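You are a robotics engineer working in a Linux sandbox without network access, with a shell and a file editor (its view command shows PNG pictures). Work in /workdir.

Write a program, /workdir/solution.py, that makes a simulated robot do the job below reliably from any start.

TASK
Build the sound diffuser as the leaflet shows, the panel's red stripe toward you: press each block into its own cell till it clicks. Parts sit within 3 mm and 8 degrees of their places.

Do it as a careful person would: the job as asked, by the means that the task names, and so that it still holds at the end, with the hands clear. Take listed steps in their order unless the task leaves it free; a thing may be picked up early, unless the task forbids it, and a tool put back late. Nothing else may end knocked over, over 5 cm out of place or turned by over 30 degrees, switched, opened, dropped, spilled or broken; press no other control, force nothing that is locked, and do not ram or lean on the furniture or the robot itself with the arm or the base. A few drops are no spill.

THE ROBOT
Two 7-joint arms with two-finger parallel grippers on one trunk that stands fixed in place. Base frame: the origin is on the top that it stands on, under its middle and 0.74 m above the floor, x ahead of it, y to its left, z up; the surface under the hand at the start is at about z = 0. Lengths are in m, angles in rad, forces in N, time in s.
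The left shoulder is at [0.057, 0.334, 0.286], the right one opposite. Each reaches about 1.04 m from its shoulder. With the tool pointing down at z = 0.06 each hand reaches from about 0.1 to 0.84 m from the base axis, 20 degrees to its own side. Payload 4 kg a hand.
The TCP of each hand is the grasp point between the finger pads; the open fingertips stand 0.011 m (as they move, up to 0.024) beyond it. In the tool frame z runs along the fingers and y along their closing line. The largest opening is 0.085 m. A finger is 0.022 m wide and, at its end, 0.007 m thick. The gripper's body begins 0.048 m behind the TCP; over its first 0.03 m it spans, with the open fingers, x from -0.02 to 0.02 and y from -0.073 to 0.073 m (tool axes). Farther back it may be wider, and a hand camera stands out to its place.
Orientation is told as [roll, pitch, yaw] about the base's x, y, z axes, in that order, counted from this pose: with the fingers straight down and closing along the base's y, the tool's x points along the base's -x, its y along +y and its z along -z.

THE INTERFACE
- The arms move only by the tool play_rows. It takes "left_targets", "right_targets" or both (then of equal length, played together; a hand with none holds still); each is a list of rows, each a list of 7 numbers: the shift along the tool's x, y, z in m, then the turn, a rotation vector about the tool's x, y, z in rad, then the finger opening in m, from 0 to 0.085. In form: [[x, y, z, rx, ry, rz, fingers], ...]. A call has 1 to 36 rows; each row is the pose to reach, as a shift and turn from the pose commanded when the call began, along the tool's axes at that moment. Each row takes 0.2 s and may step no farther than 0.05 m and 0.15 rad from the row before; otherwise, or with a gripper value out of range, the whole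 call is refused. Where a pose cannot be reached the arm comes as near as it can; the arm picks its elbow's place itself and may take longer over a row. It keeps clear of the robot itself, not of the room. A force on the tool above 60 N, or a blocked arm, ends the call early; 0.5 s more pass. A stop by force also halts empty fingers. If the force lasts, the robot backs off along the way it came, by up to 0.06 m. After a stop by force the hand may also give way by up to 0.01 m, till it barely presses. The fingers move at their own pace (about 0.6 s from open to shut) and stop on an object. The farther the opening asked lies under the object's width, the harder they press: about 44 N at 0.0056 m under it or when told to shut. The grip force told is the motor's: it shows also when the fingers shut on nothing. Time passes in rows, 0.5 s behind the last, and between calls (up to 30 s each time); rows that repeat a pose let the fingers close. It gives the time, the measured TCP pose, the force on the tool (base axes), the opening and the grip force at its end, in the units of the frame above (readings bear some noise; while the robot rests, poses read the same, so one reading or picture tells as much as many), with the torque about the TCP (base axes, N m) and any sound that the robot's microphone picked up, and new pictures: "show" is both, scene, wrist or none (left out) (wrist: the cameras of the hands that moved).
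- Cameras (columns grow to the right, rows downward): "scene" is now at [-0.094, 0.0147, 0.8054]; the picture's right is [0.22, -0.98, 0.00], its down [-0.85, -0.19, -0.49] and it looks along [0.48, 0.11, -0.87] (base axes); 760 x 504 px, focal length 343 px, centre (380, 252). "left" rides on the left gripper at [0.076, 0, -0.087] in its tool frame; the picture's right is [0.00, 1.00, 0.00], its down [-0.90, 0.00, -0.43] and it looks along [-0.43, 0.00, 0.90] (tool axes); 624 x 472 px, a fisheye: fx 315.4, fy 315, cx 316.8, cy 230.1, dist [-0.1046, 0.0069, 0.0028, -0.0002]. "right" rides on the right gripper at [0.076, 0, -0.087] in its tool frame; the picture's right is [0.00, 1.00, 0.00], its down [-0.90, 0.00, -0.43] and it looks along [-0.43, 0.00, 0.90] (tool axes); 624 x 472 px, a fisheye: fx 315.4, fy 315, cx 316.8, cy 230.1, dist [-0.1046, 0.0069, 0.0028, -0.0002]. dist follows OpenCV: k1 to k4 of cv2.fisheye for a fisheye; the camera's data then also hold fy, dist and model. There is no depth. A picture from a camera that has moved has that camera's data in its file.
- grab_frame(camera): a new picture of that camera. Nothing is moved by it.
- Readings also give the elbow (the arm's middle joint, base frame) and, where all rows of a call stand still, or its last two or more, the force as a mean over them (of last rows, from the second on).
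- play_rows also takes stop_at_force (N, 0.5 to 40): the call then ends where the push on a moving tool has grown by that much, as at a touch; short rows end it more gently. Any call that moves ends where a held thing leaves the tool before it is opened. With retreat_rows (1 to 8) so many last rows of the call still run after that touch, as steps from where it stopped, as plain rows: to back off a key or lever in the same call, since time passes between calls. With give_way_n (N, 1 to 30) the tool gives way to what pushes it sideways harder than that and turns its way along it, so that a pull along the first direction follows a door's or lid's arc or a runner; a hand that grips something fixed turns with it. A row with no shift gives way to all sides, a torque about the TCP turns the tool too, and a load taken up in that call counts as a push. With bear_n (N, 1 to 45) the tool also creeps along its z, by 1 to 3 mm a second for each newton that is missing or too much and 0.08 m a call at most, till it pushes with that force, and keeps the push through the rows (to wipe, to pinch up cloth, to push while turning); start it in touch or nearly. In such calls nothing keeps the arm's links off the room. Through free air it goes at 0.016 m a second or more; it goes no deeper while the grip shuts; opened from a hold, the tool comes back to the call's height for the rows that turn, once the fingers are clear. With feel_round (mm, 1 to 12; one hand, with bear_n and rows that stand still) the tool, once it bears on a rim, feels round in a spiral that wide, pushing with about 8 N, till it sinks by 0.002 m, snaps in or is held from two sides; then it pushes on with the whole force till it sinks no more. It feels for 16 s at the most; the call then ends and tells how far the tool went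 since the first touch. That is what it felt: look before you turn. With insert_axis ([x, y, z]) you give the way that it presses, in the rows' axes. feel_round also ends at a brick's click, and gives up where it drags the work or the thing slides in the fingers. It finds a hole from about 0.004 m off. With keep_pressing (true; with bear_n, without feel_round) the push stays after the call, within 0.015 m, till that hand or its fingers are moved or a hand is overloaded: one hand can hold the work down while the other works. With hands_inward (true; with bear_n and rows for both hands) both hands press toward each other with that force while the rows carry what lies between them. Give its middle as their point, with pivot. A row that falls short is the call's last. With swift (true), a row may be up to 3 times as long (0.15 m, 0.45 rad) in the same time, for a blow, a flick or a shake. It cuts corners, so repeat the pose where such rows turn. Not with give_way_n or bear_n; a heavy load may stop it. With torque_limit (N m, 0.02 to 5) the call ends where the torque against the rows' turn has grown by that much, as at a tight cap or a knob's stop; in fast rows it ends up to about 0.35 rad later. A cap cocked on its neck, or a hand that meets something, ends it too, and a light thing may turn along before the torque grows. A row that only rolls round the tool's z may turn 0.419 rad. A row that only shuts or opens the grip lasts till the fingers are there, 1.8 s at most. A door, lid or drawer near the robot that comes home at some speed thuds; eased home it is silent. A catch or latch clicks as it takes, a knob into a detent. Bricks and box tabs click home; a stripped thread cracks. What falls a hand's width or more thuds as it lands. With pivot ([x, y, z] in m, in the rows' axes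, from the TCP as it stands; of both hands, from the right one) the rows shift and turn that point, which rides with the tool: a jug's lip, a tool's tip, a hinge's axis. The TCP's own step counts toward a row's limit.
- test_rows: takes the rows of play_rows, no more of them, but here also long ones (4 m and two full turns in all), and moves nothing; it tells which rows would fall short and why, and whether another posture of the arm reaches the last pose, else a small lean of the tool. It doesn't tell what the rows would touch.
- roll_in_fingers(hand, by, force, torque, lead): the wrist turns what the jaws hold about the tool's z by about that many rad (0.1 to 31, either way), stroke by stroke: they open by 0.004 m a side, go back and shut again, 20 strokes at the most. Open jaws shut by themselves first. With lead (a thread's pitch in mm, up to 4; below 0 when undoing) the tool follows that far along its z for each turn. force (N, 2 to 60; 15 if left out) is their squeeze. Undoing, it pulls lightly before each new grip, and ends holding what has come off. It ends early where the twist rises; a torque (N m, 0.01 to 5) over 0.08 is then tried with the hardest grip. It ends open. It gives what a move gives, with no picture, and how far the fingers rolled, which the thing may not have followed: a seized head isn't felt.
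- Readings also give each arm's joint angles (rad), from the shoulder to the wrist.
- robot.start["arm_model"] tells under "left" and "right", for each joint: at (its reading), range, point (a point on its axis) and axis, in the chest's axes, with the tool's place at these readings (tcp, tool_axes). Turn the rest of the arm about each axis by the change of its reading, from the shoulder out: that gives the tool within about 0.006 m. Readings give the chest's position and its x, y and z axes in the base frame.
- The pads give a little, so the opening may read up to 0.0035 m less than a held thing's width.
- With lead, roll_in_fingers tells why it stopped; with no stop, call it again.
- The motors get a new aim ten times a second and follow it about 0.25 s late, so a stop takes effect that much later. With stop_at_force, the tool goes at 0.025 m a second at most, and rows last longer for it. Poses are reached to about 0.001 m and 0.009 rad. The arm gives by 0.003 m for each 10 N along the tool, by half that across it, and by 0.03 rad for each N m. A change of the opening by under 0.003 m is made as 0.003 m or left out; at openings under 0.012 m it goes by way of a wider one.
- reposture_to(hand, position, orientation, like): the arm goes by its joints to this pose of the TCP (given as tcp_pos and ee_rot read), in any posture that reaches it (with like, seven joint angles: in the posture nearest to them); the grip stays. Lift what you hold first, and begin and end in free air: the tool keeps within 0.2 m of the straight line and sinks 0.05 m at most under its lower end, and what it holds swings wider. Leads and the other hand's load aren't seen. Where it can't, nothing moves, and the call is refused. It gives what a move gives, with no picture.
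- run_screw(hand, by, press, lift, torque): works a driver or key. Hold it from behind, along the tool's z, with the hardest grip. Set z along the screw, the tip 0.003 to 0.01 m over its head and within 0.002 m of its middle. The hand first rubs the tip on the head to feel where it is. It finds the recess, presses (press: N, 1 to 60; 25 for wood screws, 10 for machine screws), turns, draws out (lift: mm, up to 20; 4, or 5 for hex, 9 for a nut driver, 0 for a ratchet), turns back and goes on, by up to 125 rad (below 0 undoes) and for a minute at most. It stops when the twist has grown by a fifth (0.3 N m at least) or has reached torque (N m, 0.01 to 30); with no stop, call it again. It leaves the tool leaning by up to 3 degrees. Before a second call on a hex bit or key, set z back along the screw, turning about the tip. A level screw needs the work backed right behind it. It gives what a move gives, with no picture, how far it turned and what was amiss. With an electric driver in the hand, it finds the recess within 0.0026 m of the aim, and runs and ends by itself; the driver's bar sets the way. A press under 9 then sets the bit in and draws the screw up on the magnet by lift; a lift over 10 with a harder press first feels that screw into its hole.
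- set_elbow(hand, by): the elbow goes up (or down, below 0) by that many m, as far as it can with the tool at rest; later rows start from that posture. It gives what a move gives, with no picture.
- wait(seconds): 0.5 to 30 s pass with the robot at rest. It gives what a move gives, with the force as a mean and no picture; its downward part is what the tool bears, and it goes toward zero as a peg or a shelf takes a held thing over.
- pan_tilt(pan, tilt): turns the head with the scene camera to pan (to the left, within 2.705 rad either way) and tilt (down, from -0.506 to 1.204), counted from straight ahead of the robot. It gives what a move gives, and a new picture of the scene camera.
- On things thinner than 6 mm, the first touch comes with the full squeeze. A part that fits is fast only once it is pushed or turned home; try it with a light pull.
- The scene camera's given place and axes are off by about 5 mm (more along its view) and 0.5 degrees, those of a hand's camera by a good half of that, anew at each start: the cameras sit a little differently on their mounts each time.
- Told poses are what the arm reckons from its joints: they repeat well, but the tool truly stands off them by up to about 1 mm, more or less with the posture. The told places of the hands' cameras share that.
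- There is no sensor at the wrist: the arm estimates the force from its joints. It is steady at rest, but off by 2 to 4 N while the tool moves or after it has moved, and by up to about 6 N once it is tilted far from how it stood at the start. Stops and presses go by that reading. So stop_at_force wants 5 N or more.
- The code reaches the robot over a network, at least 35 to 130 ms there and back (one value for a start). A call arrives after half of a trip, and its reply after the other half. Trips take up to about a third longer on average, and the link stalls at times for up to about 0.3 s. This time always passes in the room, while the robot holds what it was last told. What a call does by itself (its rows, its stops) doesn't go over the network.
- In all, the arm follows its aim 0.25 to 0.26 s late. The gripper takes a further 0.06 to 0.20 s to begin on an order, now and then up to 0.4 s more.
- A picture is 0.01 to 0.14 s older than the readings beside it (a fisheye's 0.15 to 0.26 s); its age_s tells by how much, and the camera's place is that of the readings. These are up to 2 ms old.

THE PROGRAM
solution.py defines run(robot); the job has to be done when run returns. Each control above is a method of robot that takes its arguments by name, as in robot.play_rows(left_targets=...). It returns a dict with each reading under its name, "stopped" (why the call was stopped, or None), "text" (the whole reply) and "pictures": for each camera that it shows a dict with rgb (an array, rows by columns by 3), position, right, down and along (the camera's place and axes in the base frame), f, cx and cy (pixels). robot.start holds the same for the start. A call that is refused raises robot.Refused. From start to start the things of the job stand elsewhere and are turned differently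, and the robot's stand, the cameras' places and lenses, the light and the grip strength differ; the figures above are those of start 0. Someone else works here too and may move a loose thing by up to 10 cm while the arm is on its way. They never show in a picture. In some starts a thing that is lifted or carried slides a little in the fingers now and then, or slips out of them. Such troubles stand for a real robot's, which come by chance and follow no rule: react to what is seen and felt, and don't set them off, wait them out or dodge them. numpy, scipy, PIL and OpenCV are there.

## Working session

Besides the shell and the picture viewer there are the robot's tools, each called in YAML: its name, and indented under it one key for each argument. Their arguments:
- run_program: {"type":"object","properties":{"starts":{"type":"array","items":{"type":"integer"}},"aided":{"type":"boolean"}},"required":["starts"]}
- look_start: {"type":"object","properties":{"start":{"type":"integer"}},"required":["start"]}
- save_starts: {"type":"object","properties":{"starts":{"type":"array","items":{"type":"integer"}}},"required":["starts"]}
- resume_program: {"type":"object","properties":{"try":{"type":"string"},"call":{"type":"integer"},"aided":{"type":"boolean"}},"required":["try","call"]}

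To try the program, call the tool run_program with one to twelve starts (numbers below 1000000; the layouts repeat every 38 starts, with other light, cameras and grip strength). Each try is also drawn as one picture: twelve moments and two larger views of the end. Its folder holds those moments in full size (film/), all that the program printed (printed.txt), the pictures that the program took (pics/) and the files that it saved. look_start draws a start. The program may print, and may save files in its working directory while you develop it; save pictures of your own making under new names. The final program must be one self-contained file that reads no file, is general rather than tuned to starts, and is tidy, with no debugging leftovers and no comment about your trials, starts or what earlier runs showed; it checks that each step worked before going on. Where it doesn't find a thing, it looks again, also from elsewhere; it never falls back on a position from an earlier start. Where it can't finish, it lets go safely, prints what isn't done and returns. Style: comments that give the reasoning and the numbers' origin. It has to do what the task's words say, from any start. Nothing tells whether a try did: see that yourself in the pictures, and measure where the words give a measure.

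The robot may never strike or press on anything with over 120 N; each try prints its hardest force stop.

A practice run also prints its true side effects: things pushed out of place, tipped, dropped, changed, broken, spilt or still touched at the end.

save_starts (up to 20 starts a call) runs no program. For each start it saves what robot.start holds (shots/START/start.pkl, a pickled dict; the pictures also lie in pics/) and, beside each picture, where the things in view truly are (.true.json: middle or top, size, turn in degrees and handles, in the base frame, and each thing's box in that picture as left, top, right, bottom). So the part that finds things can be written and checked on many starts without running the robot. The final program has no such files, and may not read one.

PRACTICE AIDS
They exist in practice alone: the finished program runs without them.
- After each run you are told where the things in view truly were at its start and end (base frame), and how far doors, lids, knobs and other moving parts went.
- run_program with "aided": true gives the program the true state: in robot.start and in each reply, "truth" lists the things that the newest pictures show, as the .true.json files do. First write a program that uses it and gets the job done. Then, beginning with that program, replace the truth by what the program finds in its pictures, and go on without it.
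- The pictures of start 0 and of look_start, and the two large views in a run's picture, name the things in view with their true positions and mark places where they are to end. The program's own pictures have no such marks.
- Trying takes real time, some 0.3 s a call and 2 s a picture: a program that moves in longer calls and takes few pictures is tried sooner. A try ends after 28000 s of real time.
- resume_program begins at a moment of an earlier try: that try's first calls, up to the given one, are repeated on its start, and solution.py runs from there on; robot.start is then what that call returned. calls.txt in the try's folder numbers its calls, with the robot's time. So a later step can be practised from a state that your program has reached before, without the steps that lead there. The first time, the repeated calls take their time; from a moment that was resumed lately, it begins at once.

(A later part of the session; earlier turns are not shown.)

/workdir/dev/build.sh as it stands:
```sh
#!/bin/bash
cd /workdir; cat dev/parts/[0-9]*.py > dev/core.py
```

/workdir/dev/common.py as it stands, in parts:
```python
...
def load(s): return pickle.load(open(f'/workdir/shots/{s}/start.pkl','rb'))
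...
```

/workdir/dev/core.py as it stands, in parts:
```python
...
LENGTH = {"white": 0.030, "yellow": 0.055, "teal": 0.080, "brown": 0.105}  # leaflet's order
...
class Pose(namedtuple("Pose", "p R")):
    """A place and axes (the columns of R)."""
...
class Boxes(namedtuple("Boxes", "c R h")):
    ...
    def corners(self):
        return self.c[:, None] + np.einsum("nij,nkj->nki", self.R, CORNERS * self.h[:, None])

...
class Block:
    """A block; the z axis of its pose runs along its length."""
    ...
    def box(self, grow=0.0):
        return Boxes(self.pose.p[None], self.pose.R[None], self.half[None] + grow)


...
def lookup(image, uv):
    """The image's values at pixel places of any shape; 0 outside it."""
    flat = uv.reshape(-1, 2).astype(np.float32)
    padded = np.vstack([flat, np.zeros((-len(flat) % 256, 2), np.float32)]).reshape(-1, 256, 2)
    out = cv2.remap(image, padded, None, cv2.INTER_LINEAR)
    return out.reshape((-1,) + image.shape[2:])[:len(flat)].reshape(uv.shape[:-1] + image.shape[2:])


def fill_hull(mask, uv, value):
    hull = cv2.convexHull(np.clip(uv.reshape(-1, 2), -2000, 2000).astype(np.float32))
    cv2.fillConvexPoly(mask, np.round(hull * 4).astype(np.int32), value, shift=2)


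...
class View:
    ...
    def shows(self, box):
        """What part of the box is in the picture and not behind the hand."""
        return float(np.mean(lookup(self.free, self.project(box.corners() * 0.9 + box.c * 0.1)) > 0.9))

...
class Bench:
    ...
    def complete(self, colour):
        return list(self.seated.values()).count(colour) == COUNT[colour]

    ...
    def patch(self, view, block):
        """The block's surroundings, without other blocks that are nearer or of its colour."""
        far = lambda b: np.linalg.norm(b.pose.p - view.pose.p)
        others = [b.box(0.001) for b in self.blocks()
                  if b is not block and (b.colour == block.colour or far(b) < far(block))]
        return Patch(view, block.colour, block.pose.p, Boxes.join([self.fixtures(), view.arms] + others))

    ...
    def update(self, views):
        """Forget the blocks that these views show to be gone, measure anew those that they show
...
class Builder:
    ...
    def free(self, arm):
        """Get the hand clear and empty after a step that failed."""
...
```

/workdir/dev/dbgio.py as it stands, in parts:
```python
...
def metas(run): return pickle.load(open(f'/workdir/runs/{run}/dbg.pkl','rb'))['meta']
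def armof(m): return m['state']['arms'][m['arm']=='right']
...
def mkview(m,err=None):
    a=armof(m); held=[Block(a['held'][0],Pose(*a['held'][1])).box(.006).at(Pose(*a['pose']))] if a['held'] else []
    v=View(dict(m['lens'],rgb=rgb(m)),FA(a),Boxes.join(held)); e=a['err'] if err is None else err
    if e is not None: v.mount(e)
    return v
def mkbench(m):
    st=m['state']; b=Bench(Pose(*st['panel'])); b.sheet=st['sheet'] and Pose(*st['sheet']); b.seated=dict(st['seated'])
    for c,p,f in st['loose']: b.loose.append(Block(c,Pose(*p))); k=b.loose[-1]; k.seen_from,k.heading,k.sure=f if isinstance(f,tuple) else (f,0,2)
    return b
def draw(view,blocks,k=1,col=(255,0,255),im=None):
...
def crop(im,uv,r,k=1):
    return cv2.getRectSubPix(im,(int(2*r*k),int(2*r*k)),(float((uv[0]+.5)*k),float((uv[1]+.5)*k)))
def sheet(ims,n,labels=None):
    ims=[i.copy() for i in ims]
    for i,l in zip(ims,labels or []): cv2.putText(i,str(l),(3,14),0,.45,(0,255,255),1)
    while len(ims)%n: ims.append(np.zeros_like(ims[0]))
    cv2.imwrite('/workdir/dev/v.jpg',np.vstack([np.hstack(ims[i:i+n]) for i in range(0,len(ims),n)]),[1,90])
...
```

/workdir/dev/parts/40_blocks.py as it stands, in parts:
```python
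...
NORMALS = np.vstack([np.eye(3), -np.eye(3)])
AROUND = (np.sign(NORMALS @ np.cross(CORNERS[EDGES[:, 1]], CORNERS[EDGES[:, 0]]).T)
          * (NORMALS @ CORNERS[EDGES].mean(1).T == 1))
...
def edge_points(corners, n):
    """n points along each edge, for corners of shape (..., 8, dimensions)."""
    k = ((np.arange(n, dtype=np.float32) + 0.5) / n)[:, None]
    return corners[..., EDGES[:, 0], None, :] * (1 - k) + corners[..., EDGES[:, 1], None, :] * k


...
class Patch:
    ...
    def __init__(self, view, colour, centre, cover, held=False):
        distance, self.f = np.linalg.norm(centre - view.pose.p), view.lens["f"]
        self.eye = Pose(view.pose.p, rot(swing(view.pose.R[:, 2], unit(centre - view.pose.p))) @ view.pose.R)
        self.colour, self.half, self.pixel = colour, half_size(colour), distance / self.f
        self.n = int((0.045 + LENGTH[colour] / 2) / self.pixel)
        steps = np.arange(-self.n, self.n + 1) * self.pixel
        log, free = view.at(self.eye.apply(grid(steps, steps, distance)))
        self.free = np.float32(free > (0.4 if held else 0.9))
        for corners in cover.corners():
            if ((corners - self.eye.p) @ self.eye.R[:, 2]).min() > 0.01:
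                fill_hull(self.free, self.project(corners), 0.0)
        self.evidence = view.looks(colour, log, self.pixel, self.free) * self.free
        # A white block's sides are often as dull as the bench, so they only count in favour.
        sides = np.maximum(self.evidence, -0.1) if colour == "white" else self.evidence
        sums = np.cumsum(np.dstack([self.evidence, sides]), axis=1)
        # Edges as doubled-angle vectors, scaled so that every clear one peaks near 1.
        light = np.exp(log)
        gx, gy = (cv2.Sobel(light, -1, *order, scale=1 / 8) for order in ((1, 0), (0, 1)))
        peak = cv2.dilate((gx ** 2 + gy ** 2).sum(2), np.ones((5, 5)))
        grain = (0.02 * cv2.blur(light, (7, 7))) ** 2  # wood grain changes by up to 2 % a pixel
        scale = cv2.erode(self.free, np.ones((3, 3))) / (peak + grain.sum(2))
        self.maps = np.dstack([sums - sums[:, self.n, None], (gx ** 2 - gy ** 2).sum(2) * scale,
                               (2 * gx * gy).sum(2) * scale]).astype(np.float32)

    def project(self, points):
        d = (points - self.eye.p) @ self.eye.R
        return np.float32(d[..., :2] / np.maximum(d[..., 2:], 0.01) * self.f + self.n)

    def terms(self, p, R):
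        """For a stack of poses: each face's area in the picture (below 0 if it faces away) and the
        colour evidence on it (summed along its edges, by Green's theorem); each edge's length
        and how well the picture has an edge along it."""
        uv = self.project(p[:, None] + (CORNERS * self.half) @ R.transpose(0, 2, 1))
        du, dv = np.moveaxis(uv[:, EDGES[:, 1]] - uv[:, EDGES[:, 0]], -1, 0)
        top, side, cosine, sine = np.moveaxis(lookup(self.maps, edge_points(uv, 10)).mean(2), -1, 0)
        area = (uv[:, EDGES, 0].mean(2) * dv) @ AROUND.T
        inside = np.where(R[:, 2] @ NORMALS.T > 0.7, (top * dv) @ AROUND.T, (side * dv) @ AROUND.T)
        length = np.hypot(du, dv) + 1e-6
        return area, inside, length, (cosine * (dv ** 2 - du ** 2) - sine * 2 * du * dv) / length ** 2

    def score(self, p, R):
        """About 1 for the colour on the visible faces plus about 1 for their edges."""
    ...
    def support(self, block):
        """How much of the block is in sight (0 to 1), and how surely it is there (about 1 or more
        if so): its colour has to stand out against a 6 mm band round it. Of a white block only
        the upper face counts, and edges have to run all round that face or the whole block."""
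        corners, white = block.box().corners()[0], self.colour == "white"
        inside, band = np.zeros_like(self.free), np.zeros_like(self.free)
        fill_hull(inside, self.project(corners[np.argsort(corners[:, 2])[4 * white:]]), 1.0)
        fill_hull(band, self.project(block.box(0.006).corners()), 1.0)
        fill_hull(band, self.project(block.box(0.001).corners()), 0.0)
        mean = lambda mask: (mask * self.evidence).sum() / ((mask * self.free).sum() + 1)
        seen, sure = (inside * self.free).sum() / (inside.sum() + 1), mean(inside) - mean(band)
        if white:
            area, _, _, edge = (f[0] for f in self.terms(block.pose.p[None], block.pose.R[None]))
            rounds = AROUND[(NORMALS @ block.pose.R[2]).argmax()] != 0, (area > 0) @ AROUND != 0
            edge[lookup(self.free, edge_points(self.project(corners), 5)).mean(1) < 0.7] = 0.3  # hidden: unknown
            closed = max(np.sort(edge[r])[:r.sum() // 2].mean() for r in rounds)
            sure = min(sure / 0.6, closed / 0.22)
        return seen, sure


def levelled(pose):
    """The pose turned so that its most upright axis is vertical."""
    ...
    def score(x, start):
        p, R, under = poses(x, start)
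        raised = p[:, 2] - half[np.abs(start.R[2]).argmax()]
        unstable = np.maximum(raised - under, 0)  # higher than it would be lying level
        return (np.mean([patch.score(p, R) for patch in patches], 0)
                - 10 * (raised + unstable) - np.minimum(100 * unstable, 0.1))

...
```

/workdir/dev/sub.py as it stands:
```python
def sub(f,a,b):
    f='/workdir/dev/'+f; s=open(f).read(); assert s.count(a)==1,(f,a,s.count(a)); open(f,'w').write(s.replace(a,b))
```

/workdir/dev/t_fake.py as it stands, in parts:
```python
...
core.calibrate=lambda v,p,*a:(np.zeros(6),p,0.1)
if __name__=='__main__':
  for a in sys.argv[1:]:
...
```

```bash
cd /workdir/dev; cat > e1.py <<'E'
from sub import sub
sub('parts/40_blocks.py','''        inside = np.where(R[:, 2] @ NORMALS.T > 0.7, (top * dv) @ AROUND.T, (side * dv) @ AROUND.T)
''','''        top = np.maximum((top * dv) @ AROUND.T, self.worst * np.abs(area))
        inside = np.where(R[:, 2] @ NORMALS.T > 0.7, top, (side * dv) @ AROUND.T)
''')
sub('parts/40_blocks.py','''        sums = np.cumsum(''','''        # Seen aslant against the light, a block's upper face can lose all its colour in the glare.
        self.worst = -0.1 if colour != "white" and -self.eye.R[2, 2] < 0.85 else -2.0
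        sums = np.cumsum(''')
sub('parts/40_blocks.py','''        corners, white = block.box().corners()[0], self.colour == "white"
        inside, band = np.zeros_like(self.free), np.zeros_like(self.free)
        fill_hull(inside, self.project(corners[np.argsort(corners[:, 2])[4 * white:]]), 1.0)
        fill_hull(band, self.project(block.box(0.006).corners()), 1.0)
        fill_hull(band, self.project(block.box(0.001).corners()), 0.0)
        mean = lambda mask: (mask * self.evidence).sum() / ((mask * self.free).sum() + 1)
        seen, sure = (inside * self.free).sum() / (inside.sum() + 1), mean(inside) - mean(band)
        if white:
            area, _, _, edge = (f[0] for f in self.terms(block.pose.p[None], block.pose.R[None]))
            rounds = AROUND[(NORMALS @ block.pose.R[2]).argmax()] != 0, (area > 0) @ AROUND != 0
            edge[lookup(self.free, edge_points(self.project(corners), 5)).mean(1) < 0.7] = 0.3  # hidden: unknown
            closed = max(np.sort(edge[r])[:r.sum() // 2].mean() for r in rounds)
            sure = min(sure / 0.6, closed / 0.22)
        return seen, sure
''','''        corners, white = block.box().corners()[0], self.colour == "white"
        area, inside, _, edge = (f[0] for f in self.terms(block.pose.p[None], block.pose.R[None]))
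        upper = np.arange(6) == (NORMALS @ block.pose.R[2]).argmax()
        faces, shape, band = upper if white else area > 0, np.zeros_like(self.free), np.zeros_like(self.free)
        fill_hull(shape, self.project(corners[np.argsort(corners[:, 2])[4 * white:]]), 1.0)
        fill_hull(band, self.project(block.box(0.006).corners()), 1.0)
        fill_hull(band, self.project(block.box(0.001).corners()), 0.0)
        seen = (shape * self.free).sum() / (shape.sum() + 1)
        sure = (inside[faces].sum() / (area[faces].sum() * seen + 1)
                - (band * self.evidence).sum() / ((band * self.free).sum() + 1))
        edge[lookup(self.free, edge_points(self.project(corners), 5)).mean(1) < 0.7] = 0.3  # hidden: unknown
        closed = max(np.sort(edge[r])[:r.sum() // 2].mean() for r in (f @ AROUND != 0 for f in (upper, area > 0)))
        self.dbg = (sure, closed)
        if white:
            sure = min(sure / 0.6, closed / 0.22)
        return seen, sure
''')
E
python e1.py; ./build.sh
cat > t_replay.py <<'E'
from dbgio import *
import sys,time
# replays the perception of runs: prints blocks dropped / added / moved by each update; saves all measurements
def groups(M):
    g=[]
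    for i,m in enumerate(M):
        if m['tag'] in('calib','survey'):
            if g and M[g[-1][-1]]['tag'] in('calib','survey') and M[g[-1][0]]['state']['surveys']==m['state']['surveys'] and m['call']-M[g[-1][-1]]['call']<12: g[-1].append(i); continue
        g.append([i])
    return g
OUT=[]
class B2(Bench):
    def measure(s,views,block,reach):
        new=block not in s.loose; r=super().measure(views,block,reach)
        vs=sorted([v for v in views if v.shows(block.box())>.6],key=lambda v:np.linalg.norm(block.pose.p-v.pose.p))[:2]
        if vs:
            ps=[s.patch(v,block) for v in vs]; su=[p.support(block) for p in ps]; k=max(range(len(ps)),key=lambda j:su[j])
            OUT.append(dict(tag=s.tag,ok=r,new=new,c=block.colour,p=block.pose.p,R=block.pose.R,seen=su[k][0],sure=su[k][1],dbg=ps[k].dbg,d=np.linalg.norm(block.pose.p-vs[k].pose.p),score=float(ps[k].score(block.pose.p[None],block.pose.R[None])[0]),view=s.idx[views.index(vs[k])]))
        return r
if __name__=='__main__':
  for run in sys.argv[1:]:
    M=metas(run); OUT.clear()
    for g in groups(M):
        m=M[g[-1]]; B=mkbench(m); B.__class__=B2; B.tag=(run,g[-1]); B.idx=g
        later=M[min(g[-1]+1,len(M)-1)]['state']
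        if B.sheet is None and later['sheet']: B.sheet=Pose(*later['sheet'])
        V=[mkview(M[i],later['arms'][M[i]['arm']=='right']['err']) for i in g]
        before={b:b.pose for b in B.loose}; B.update(V)
        f=lambda b:'%s %s %.1f'%(b.colour,(b.pose.p*1e3).round(),b.sure)
        ch=['-'+f(b) for b in before if b not in B.loose and not B.complete(b.colour)]+['+'+f(b) for b in B.loose if b not in before]+['~'+f(b)+' by %.0f'%(np.linalg.norm(b.pose.p-before[b].p)*1e3) for b in B.loose if b in before and np.linalg.norm(b.pose.p-before[b].p)>.007]
        if ch: print(run,g[-1],m['call'],m['tag'],*(ch if len(ch)<10 else [len(ch)]),flush=True)
    pickle.dump(OUT,open(f'/tmp/meas_{run}.pkl','wb'))
E
(python t_replay.py 011_start3 > /tmp/r3.txt 2>&1 & python t_replay.py 011_start10 011_start0 > /tmp/r0.txt 2>&1; wait); cat /tmp/r3.txt /tmp/r0.txt
```

```text
011_start3 12 38 survey 17
011_start3 19 86 hover -yellow [179. 151.  28.] -0.0
011_start3 21 104 hover +yellow [176. 249.  19.] 1.4
011_start3 23 119 hover ~yellow [671.  46.  28.] 2.0 by 8
011_start3 35 171 survey +yellow [177. 247.  19.] 1.9 +teal [ -53. -109.   19.] 1.3 ~yellow [227.  39.  37.] 1.5 by 44
011_start3 36 173 hover ~yellow [673.  52.  28.] 2.0 by 7
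011_start3 40 189 hover +yellow [301. 203.  19.] 1.3 ~yellow [227.  49.  28.] 2.0 by 14
011_start3 41 194 hover +yellow [304. 202.  19.] 1.9
011_start3 45 211 hover -teal [ -58. -123.   40.] 0.3 +yellow [179.  62.  28.] 1.3
011_start3 52 231 survey +yellow [180.  60.  28.] 2.0
011_start3 66 293 hover +yellow [501. 301.  19.] 1.3
011_start3 73 311 survey +yellow [501. 303.  19.] 1.7
011_start3 119 557 load +brown [338. -69. 156.] 1.6
011_start3 124 584 load +teal [ -65. -122.   19.] 1.2
011_start10 12 38 survey 17
011_start10 101 500 hover ~teal [837. -57.  19.] 2.0 by 8
011_start0 12 38 survey 17
```

```bash
cd /workdir/dev; cat > t_meas.py <<'E'
from dbgio import *
import glob,sys
O=[o for f in glob.glob('/tmp/meas_*.pkl') for o in pickle.load(open(f,'rb'))]
for c in LENGTH:
    r=[o for o in O if o['c']==c and o['ok']]
    print(c,len(r),'sure',np.percentile([o['dbg'][0] for o in r],[0,2,10,50])*10,'closed',np.percentile([o['dbg'][1] for o in r],[0,2,10,50])*100,'score',np.percentile([o['score']/o['seen'] for o in r],[0,2,10,50])*100)
ok=[o for o in O if o['ok']]
odd=sorted(ok,key=lambda o:o['dbg'][1])[:10]+[o for o in ok if o['p'][2]>.07 or o['p'][0]<0][:8]
ims=[];lab=[];C={}
for o in odd:
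    run=o['tag'][0]; M=C.setdefault(run,None) or metas(run); C[run]=M; m=M[o['view']]; v=mkview(m)
    im=draw(v,[Block(o['c'],Pose(o['p'],o['R']))],2); ims.append(crop(im,v.project(o['p']),58,2)); lab.append('%s %d %.1f %.2f %.1f %.1f'%(o['c'][0],o['view'],*o['dbg'],o['score'],o['seen']))
sheet(ims,6,lab)
E
python t_meas.py
```

```text
white 64 sure [ 4.8 10.4 14.  18.9] closed [19.4 27.4 46.4 63.7] score [ 63.2  97.3 115.  139.9]
yellow 139 sure [10.1 12.6 15.5 19.5] closed [-1.6 29.1 37.4 60.3] score [ 68.7 118.7 160.2 218.2]
teal 136 sure [12.1 12.7 18.5 19.7] closed [ 2.3 19.  40.6 63.5] score [152.6 159.  174.9 223.9]
brown 64 sure [-0.6 -0.  10.5 18.9] closed [-5.9 -5.4 14.5 49.8] score [-140.8 -111.4    9.8  171.4]
```

View /workdir/dev/v.jpg

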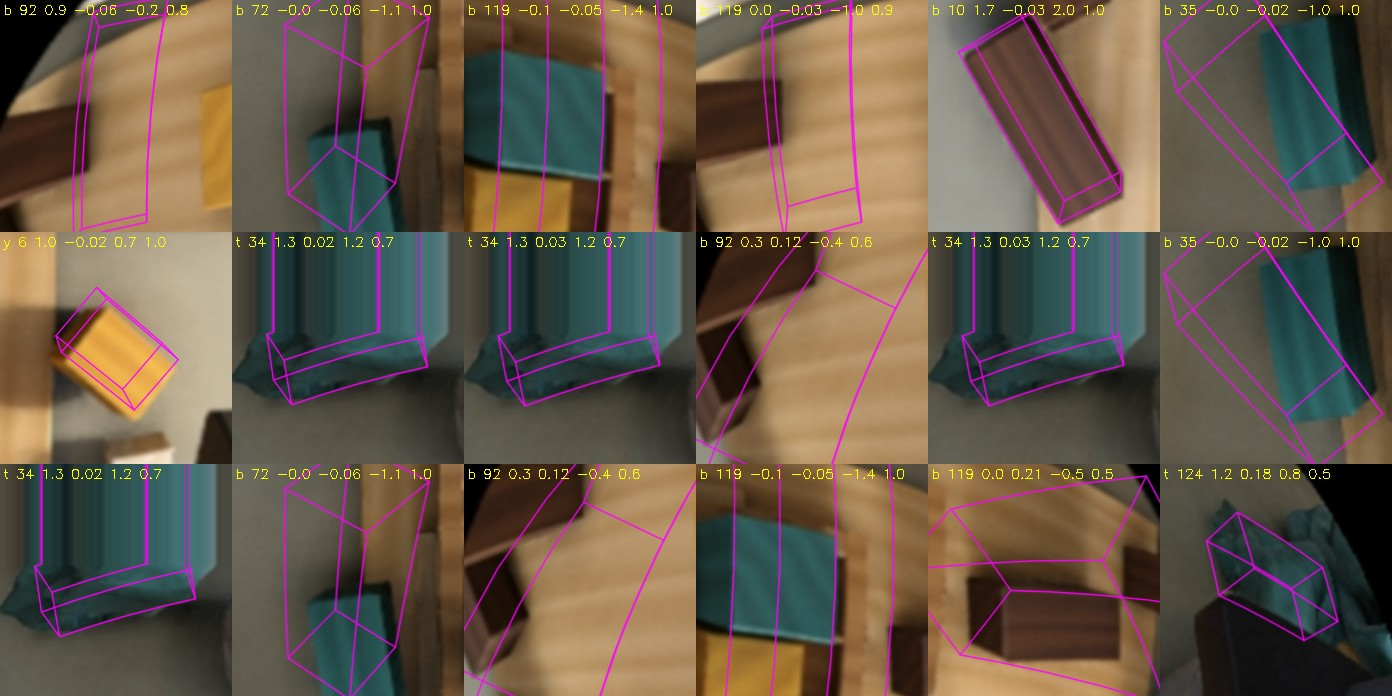

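```bash
cd /workdir/dev; cat > e1.py <<'E'
from sub import sub
sub('parts/40_blocks.py','''        self.free = np.float32(free > (0.4 if held else 0.9))
''','''        self.free = np.float32(free > (0.4 if held else 0.9))
        self.free[:, [0, -1]] = 0  # so the sums along its rows stay as they are beyond its ends
''')
sub('parts/40_blocks.py','''        top, side, cosine, sine = np.moveaxis(lookup(self.maps, edge_points(uv, 10)).mean(2), -1, 0)
''','''        points = edge_points(uv, 10)
        points[..., 0] = np.clip(points[..., 0], 0, 2 * self.n)
        top, side, cosine, sine = np.moveaxis(lookup(self.maps, points).mean(2), -1, 0)
''')
sub('parts/40_blocks.py','''        if white:
            sure = min(sure / 0.6, closed / 0.22)
        return seen, sure
''','''        return seen, min(sure / 0.6, closed / 0.22) if white else sure + min(0.0, closed - 0.45)
''')
sub('parts/40_blocks.py','''        if so): its colour has to stand out against a 6 mm band round it. Of a white block only
        the upper face counts, and edges have to run all round that face or the whole block."""''','''        if so): its colour has to stand out against a 6 mm band round it, and edges have to run all
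        round it or its upper face. Of a white block's colour only that face counts."""''')
E
python e1.py; ./build.sh; (python t_replay.py 011_start3 > /tmp/r3.txt 2>&1 & python t_replay.py 011_start10 011_start0 > /tmp/r0.txt 2>&1; wait); cat /tmp/r3.txt /tmp/r0.txt; python t_meas.py
```

```text
011_start3 12 38 survey 18
011_start3 19 86 hover -yellow [179. 151.  28.] -0.4
011_start3 21 104 hover +yellow [176. 249.  19.] 1.3
011_start3 23 119 hover ~yellow [671.  46.  28.] 2.0 by 8
011_start3 35 171 survey +yellow [177. 247.  19.] 1.9 ~yellow [229.  49.  28.] 1.6 by 52
011_start3 36 173 hover ~yellow [673.  52.  28.] 2.0 by 7
011_start3 40 189 hover +yellow [301. 203.  19.] 1.3 ~yellow [227.  49.  28.] 1.8 by 14
011_start3 41 194 hover +yellow [304. 202.  19.] 1.9
011_start3 45 211 hover -teal [ -58. -123.   40.] -0.2 +yellow [179.  62.  28.] 1.3
011_start3 52 231 survey +yellow [180.  60.  28.] 1.9
011_start3 66 293 hover +yellow [501. 301.  19.] 1.3
011_start3 73 311 survey +yellow [501. 303.  19.] 1.7
011_start3 92 409 load ~teal [745.  47.  28.] 1.9 by 8
011_start10 12 38 survey 17
011_start10 101 500 hover ~teal [837. -57.  19.] 2.0 by 8
011_start0 12 38 survey 17
011_start0 13 40 hover +white [56. 53. 22.] 1.1
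white 68 sure [ 4.8  6.4 13.3 18.8] closed [19.4 25.8 38.9 63.4] score [ 61.9  63.  102.3 137.9]
yellow 139 sure [10.1 12.7 17.  19.5] closed [-1.6 29.1 37.4 60.3] score [ 68.7 119.7 167.6 218.2]
teal 134 sure [13.  18.  18.6 19.7] closed [10.3 27.4 47.  63.5] score [143.2 163.  183.3 224.3]
brown 57 sure [14.4 14.7 17.4 19.1] closed [-3.1 25.2 30.3 52.1] score [ 85.3  91.3 148.9 178.5]
```

View /workdir/dev/v.jpg

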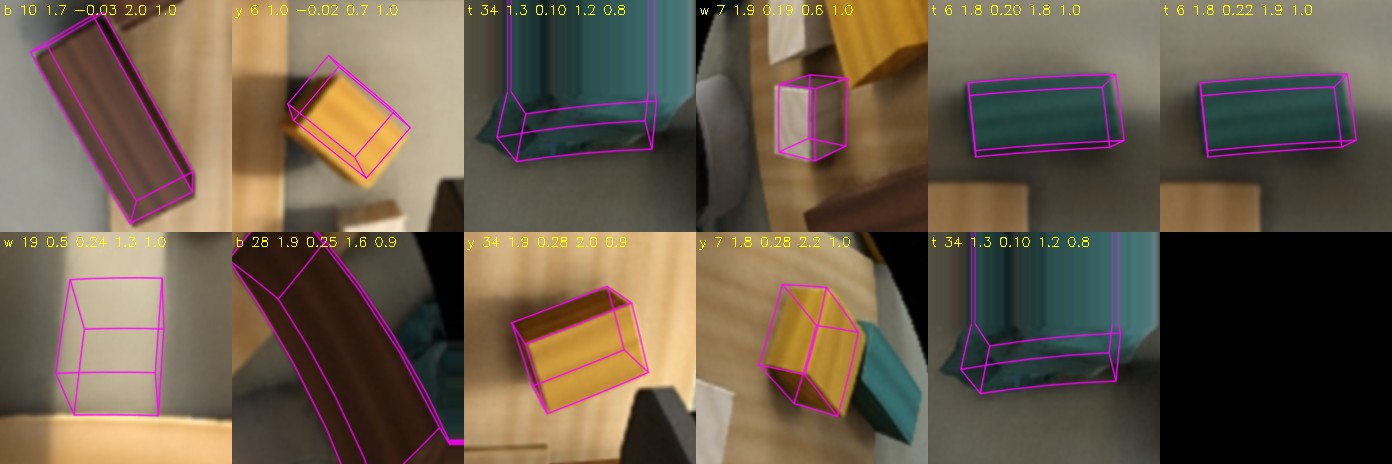

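```bash
cd /workdir/dev; cat > t1.py <<'E'
from dbgio import *
O=pickle.load(open('/tmp/meas_011_start3.pkl','rb'))
for o in O:
    if o['tag'][1]==12 and (o['new'] and not o['ok'] and o['c']=='yellow' or not o['new']): print(o['c'],o['new'],o['ok'],o['p']*1e3,'%.1f %.2f %.2f'%(o['sure'],*o['dbg']),o['view'])
E
python t1.py; cat t_fake.py
```

```text
brown False True [667.6 -98.8  61.5] 1.9 1.93 0.45 12
brown False True [217.  -50.7  28. ] 1.9 1.88 0.47 0
brown False True [105.2 -99.4  62.1] 1.9 1.86 0.59 6
brown False True [751.7 -71.   29.8] 1.8 1.80 0.56 12
teal False True [ 429.6 -149.1   28. ] 2.0 1.99 0.68 8
yellow False True [673.8  52.9  29.6] 1.7 1.86 0.33 7
yellow False True [225.7  49.9  28. ] 2.0 1.97 0.46 7
white False True [576.9   4.5  24. ] 3.0 1.99 0.67 9
white False True [153.8   6.8  24. ] 3.0 1.97 0.65 7
white False True [155.3  61.   24. ] 1.8 1.99 0.39 6
teal False True [569.8 158.4  19. ] 1.7 1.82 0.30 1
teal False True [740.3  46.5  28. ] 2.0 1.98 0.59 3
yellow False True [186.2 163.   24.9] 1.8 1.80 0.71 6
white False True [259.5 190.2  15. ] 2.8 1.89 0.61 8
yellow False True [779.3 165.5  19. ] 1.9 1.85 0.58 3
white False True [594.1 282.   15. ] 3.1 1.91 0.69 4
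teal False True [ 31.1 139.8  19. ] 1.6 1.81 0.20 6
white False True [265.8 141.5  27.3] 1.5 1.44 0.32 2
"""kinematic dry run of the planner: true layout known, no vision"""
import sys,time,pickle,common,core
from core import *
np.set_printoptions(precision=3,suppress=True,linewidth=150)
L=pickle.load(open('layouts.pkl','rb'))
import os
if os.path.exists('layouts38.pkl'): L={**pickle.load(open('layouts38.pkl','rb')),**L}
PLAN={(r,c):dict(w='white',y='yellow',t='teal',b='brown')[ch] for r,row in enumerate('ybwt_/bw_yt/wtybw/t_bwy'.split('/')) for c,ch in enumerate(row) if ch!='_'}
class Fake:
    class Refused(Exception): pass
    def __init__(s,start):
        s.start=start; s.r={k:v for k,v in start.items() if k not in('pictures','arm_model')}; s.k={n:Arm(s,n) for n in('left','right')}; s.t=0; s.calls=0; s.B=None; s.w={}
    def play_rows(s,show=None,**kw):
        n='left' if 'left_targets' in kw else 'right'; rows=np.array(kw[n+'_targets']); a=s.k[n]
        d=np.diff(np.vstack([np.zeros(7),rows]),axis=0)
        assert len(rows)<=36 and np.linalg.norm(d[:,:3],axis=1).max()<=.05 and np.linalg.norm(d[:,3:6],axis=1).max()<=.15,(d,)
        base=a.pose; poses=[base@Pose(r[:3],rot(r[3:6])) for r in rows]
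        r=dict(s.r); r['stopped']=None
        st=kw.get('stop_at_force'); arm=next(x for x in s.B.arms if x.name==n)
        if st and arm.held:
            fl=CELL_FLOOR if s.B.bench.over_panel(poses[-1].p) and abs(arm.held.pose.R[2,2])>.9 else None
            if fl:
                poses=[p.shifted(UP*max(0,fl-arm.held.box().at(p).corners()[...,2].min())) for p in poses]; r['stopped']='touch'
                if st>18: r['heard']='snap'
        q=a.q
        for p in poses:
            save=a.range.copy(); a.range=save+[-.1,.1]; res=a.follow(q,[p]); a.range=save
            if res is None: print('   !! falls short',n,p.p); break
            q=res[0]; a.pose=p
        a.q=q
        r[n+'_tcp_pos']=a.pose.p; r[n+'_ee_rot']=Rotation.from_matrix(a.pose.R@DOWN_R).as_euler('xyz'); r[n+'_joint angles']=q
        r[n+'_gripper_width']=max(rows[-1][6],s.w.get(n,0)) if rows[-1][6]<s.w.get(n,0) else rows[-1][6]
        s.t+=.6+(np.linalg.norm(d[:,:3],axis=1).clip(.005,9).sum()/.025 if st else .2*len(rows)); s.calls+=1
        s.r={k:v for k,v in r.items() if k!='heard'}; return r
    def reposture_to(s,hand,position,orientation,like):
        a=s.k[hand]; g=Pose(np.array(position),Rotation.from_euler('xyz',orientation).as_matrix()@DOWN_R); q=np.array(like)
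        q=a.follow(q,line(a.forward(q)[0],g))[0]
        if VERB: print('  reposture',hand,a.q,q)
        a.q,a.pose=q,g; s.t+=8; s.nr=getattr(s,'nr',0)+1
        s.r[hand+'_tcp_pos']=g.p; s.r[hand+'_ee_rot']=np.array(orientation); s.r[hand+'_joint angles']=q
        return s.r
    def set_elbow(s,hand,by):
        a=s.k[hand]; z=a.forward(a.q)[1][3][2]+by
        def f(q):
            p,pts,_=a.forward(q); return np.r_[p.p-a.pose.p,rotvec(p.R@a.pose.R.T),pts[3][2]-z]
        a.q=least_squares(f,a.q).x; s.t+=2; s.ne=getattr(s,'ne',0)+1; s.r[hand+'_joint angles']=a.q
        return s.r
    def pan_tilt(s,**k): pass
VERB='-v' in sys.argv
class B(Builder):
    def picture(s,arm): s.np=getattr(s,'np',0)+1; return None
    def find_panel(s): return Pose(*s.L[0])
    def read_leaflet(s,views):
        s.bench.sheet=Pose(*s.L[1]); s.plan=PLAN
        if s.surveys==0: s.bench.loose=[Block(c,Pose(*p),1e-6*(np.sign(p[1][2,2]) if abs(p[1][2,2])>.7 else s.rng.choice([-1,1]))) for c,p in s.L[2]]
    def check_load(s,arm): s.picture(arm); arm.held.heading+=2*np.sign(arm.held.heading); return type('V',(),dict(arms=Boxes.spans([])))
    def take(s,arm,g):
        s.robot.w[arm.name]=g.width
        if VERB: print('  take',arm.name,g.block.colour,g.block.pose.p,'h%d cost %.1f'%(g.handlings,g.cost),'z',g.pose.R[:,2],'t %.0f cpu %.0f'%(s.robot.t,time.process_time()-s.t0))
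        s.nt=getattr(s,'nt',0)+1
        super().take(arm,g)
    def let_go(s,arm,*a): s.robot.w[arm.name]=0; super().let_go(arm,*a)
    def park(s,arm):
        if arm not in s.parked: s.npark=getattr(s,'npark',0)+1
        super().park(arm)
core.heading_seen=lambda *a:0
Bench.update=lambda s,v:None
core.fit_panel=lambda v,p,*a:p
core.calibrate=lambda v,p,*a:(np.zeros(6),p,0.1)
if __name__=='__main__':
  for a in sys.argv[1:]:
    if a=='-v': continue
    s,st=(int(x) for x in (a+':'+a).split(':')[:2])
    R=Fake(common.load(st)); b=B(R); R.B=b; b.L=L[s]; b.t0=time.process_time(); b.rng=np.random.default_rng(st)
    try: b.build()
    except Failed as e: print('STOP',e)
    print(a,'seated',len(b.bench.seated) if b.bench else 0,'takes',getattr(b,'nt',0),'parks',getattr(b,'npark',0),'pics',getattr(b,'np',0),'rep',getattr(R,'nr',0),'elb',getattr(R,'ne',0),'calls',R.calls,'t %.0f cpu %.0f'%(R.t,time.process_time()-b.t0),flush=True)
```

```bash
cd /workdir; grep -B9 -A5 "no place" runs/011_start10/printed.txt | cut -c1-130; grep -B3 -A3 "did not shut" runs/011_start10/printed.txt | cut -c1-130;  sed -n 494,500p runs/011_start10/calls.txt | cut -c1-200; grep -B12 -A3 "no way" runs/011_start0/printed.txt | cut -c1-130 | tail -8
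```

```text
[268 593]     l 9.0 [335.6  53.3  84. ] F [ 0.2  0.1 -2.4] w 38.1 g 28 snap touch by as much as was asked; the commanded pose now 
[268 593]   lowered True click True off seat [-0.7  0.   0.7] block at [336.8  53.1  54.5]
[271 596] fetch yellow [5, 4, 4, 4]
[274 601]  take left yellow [240.9 -11.6  28. ] err [ 0.9 -0.6  0. ] h2 cost 6.0 sure 1.9 head -0.0 lean 0
[279 612]   load  shift [ 1.6 -0.7 -1.7] turn 0.5 err [-1.4 -1.   1.9] w 38.1 head 1.1 tilt 90
[281 616]   load  shift [-1.8  0.1  0.6] turn 1.6 err [ 0.3 -0.2  0.8] w 38.1 head -2.5 tilt 91
[284 620]   load  shift [ 1.9  0.2 -0.4] turn 1.6 err [-0.5 -1.1  0.8] w 38.1 head 4.5 tilt 89
[286 622]   load  shift [-1.5 -0.3 -0.1] turn 1.6 err [ 0.7 -0.7  1.2] w 38.1 head -6.5 tilt 90
[288 624]   load  shift [ 1.3 -0.2 -0. ] turn 1.7 err [-1.2 -1.1  1.7] w 38.1 head 8.5 tilt 89
Trying again: no place to set the block down
[290 626]   load  shift [-1.9  0.1  0.3] turn 0.1 err [ 1.4 -0.   1.8] w 38.1 head 9.1 tilt 89
[292 628]   load  shift [0.3 0.2 0. ] turn 0.1 err [ 0.5 -0.9  0.6] w 38.1 head 11.1 tilt 90
[294 632]     l 7.0 [499.2 200.4  40.2] F [-2.8  1.5  1.8] w 38.1 g 28  touch by as much as was asked; the commanded pose now lies
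[296 635]  set down [500. 200.  19.] lying
[297 635] fetch yellow [5, 4, 4, 4]
[485 1023]   lowered True click True off seat [ 0.2 -0.5  0. ] block at [378.1 -72.2  67. ]
[488 1026] fetch teal [5, 4, 4, 4]
[494 1041]  take left teal [830.9 -52.6  19. ] err [-0.1 -0.6  0. ] h2 cost 10.0 sure 2.0 head -3.4 lean 29
Trying again: the fingers did not shut on the teal block's faces
[500 1054] fetch teal [5, 4, 4, 4]
[503 1066]  take right teal [837.3 -57.8  19. ] err [ 0.3 -1.8  0. ] h2 cost 9.7 sure 2.0 head -3.4 lean 32
[508 1076]   load  shift [ 3.1  2.  -1.2] turn 0.3 err [ 2.6 -1.9  0.4] w 38.1 head -3.4 tilt 90
494 1041.6 s grab_frame
495 1044.0 s play_rows
496 1048.7 s play_rows
497 1050.6 s play_rows
498 1052.4 s play_rows
499 1054.2 s play_rows
500 1054.3 s grab_frame
[200 470] fetch yellow [5, 4, 4, 4]
[204 480]  take right yellow [115.9  60.3  28. ] err [-0.1  0.3  0. ] h1 cost 5.4 sure 2.0 head 0.0 lean 30
[209 490]   load  shift [ 0.4 -1.2 -1.4] turn 0.0 err [0.1 0.4 1.2] w 38.1 head 0.0 tilt 90
[211 496]   load  shift [-2.1  1.1  4.4] turn 1.8 err [ 0.4  0.1 -0.1] w 38.1 head -2.0 tilt 178
Trying again: no way for the right arm
[214 509]   load  shift [-0.1  0.3  0. ] turn 0.2 err [ 0.1  0.6 -0. ] w 38.1 head -4.0 tilt 178
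[216 518]   load  shift [ 0.2 -0.2 -0.1] turn 0.3 err [-0.  -0.6  0. ] w 38.1 head -5.0 tilt 179
[218 522]     r 7.0 [169.1 163.3  28.3] F [ 3.1  1.7 -1.3] w 38.1 g 43  touch by as much as was asked; the commanded pose now lies
```

```bash
cd /workdir/dev; cat > t1.py <<'E'
from dbgio import *
M=metas('011_start10'); ims=[];lab=[]
for i,m in enumerate(M):
  if 274<=m['call']<=292 or 490<m['call']<=503:
    v=mkview(m); B=mkbench(m); a=armof(m)
    im=draw(v,B.loose)
    if a['held']: im=draw(v,[Block(a['held'][0],Pose(*a['pose'])@Pose(*a['held'][1]))],col=(0,255,0),im=im)
    ims.append(cv2.resize(im,None,fx=.55,fy=.55,interpolation=cv2.INTER_AREA)); lab.append((i,m['call'],m['tag'],m['arm']))
sheet(ims,4,lab)
E
python t1.py
```

```text
(no output)
```

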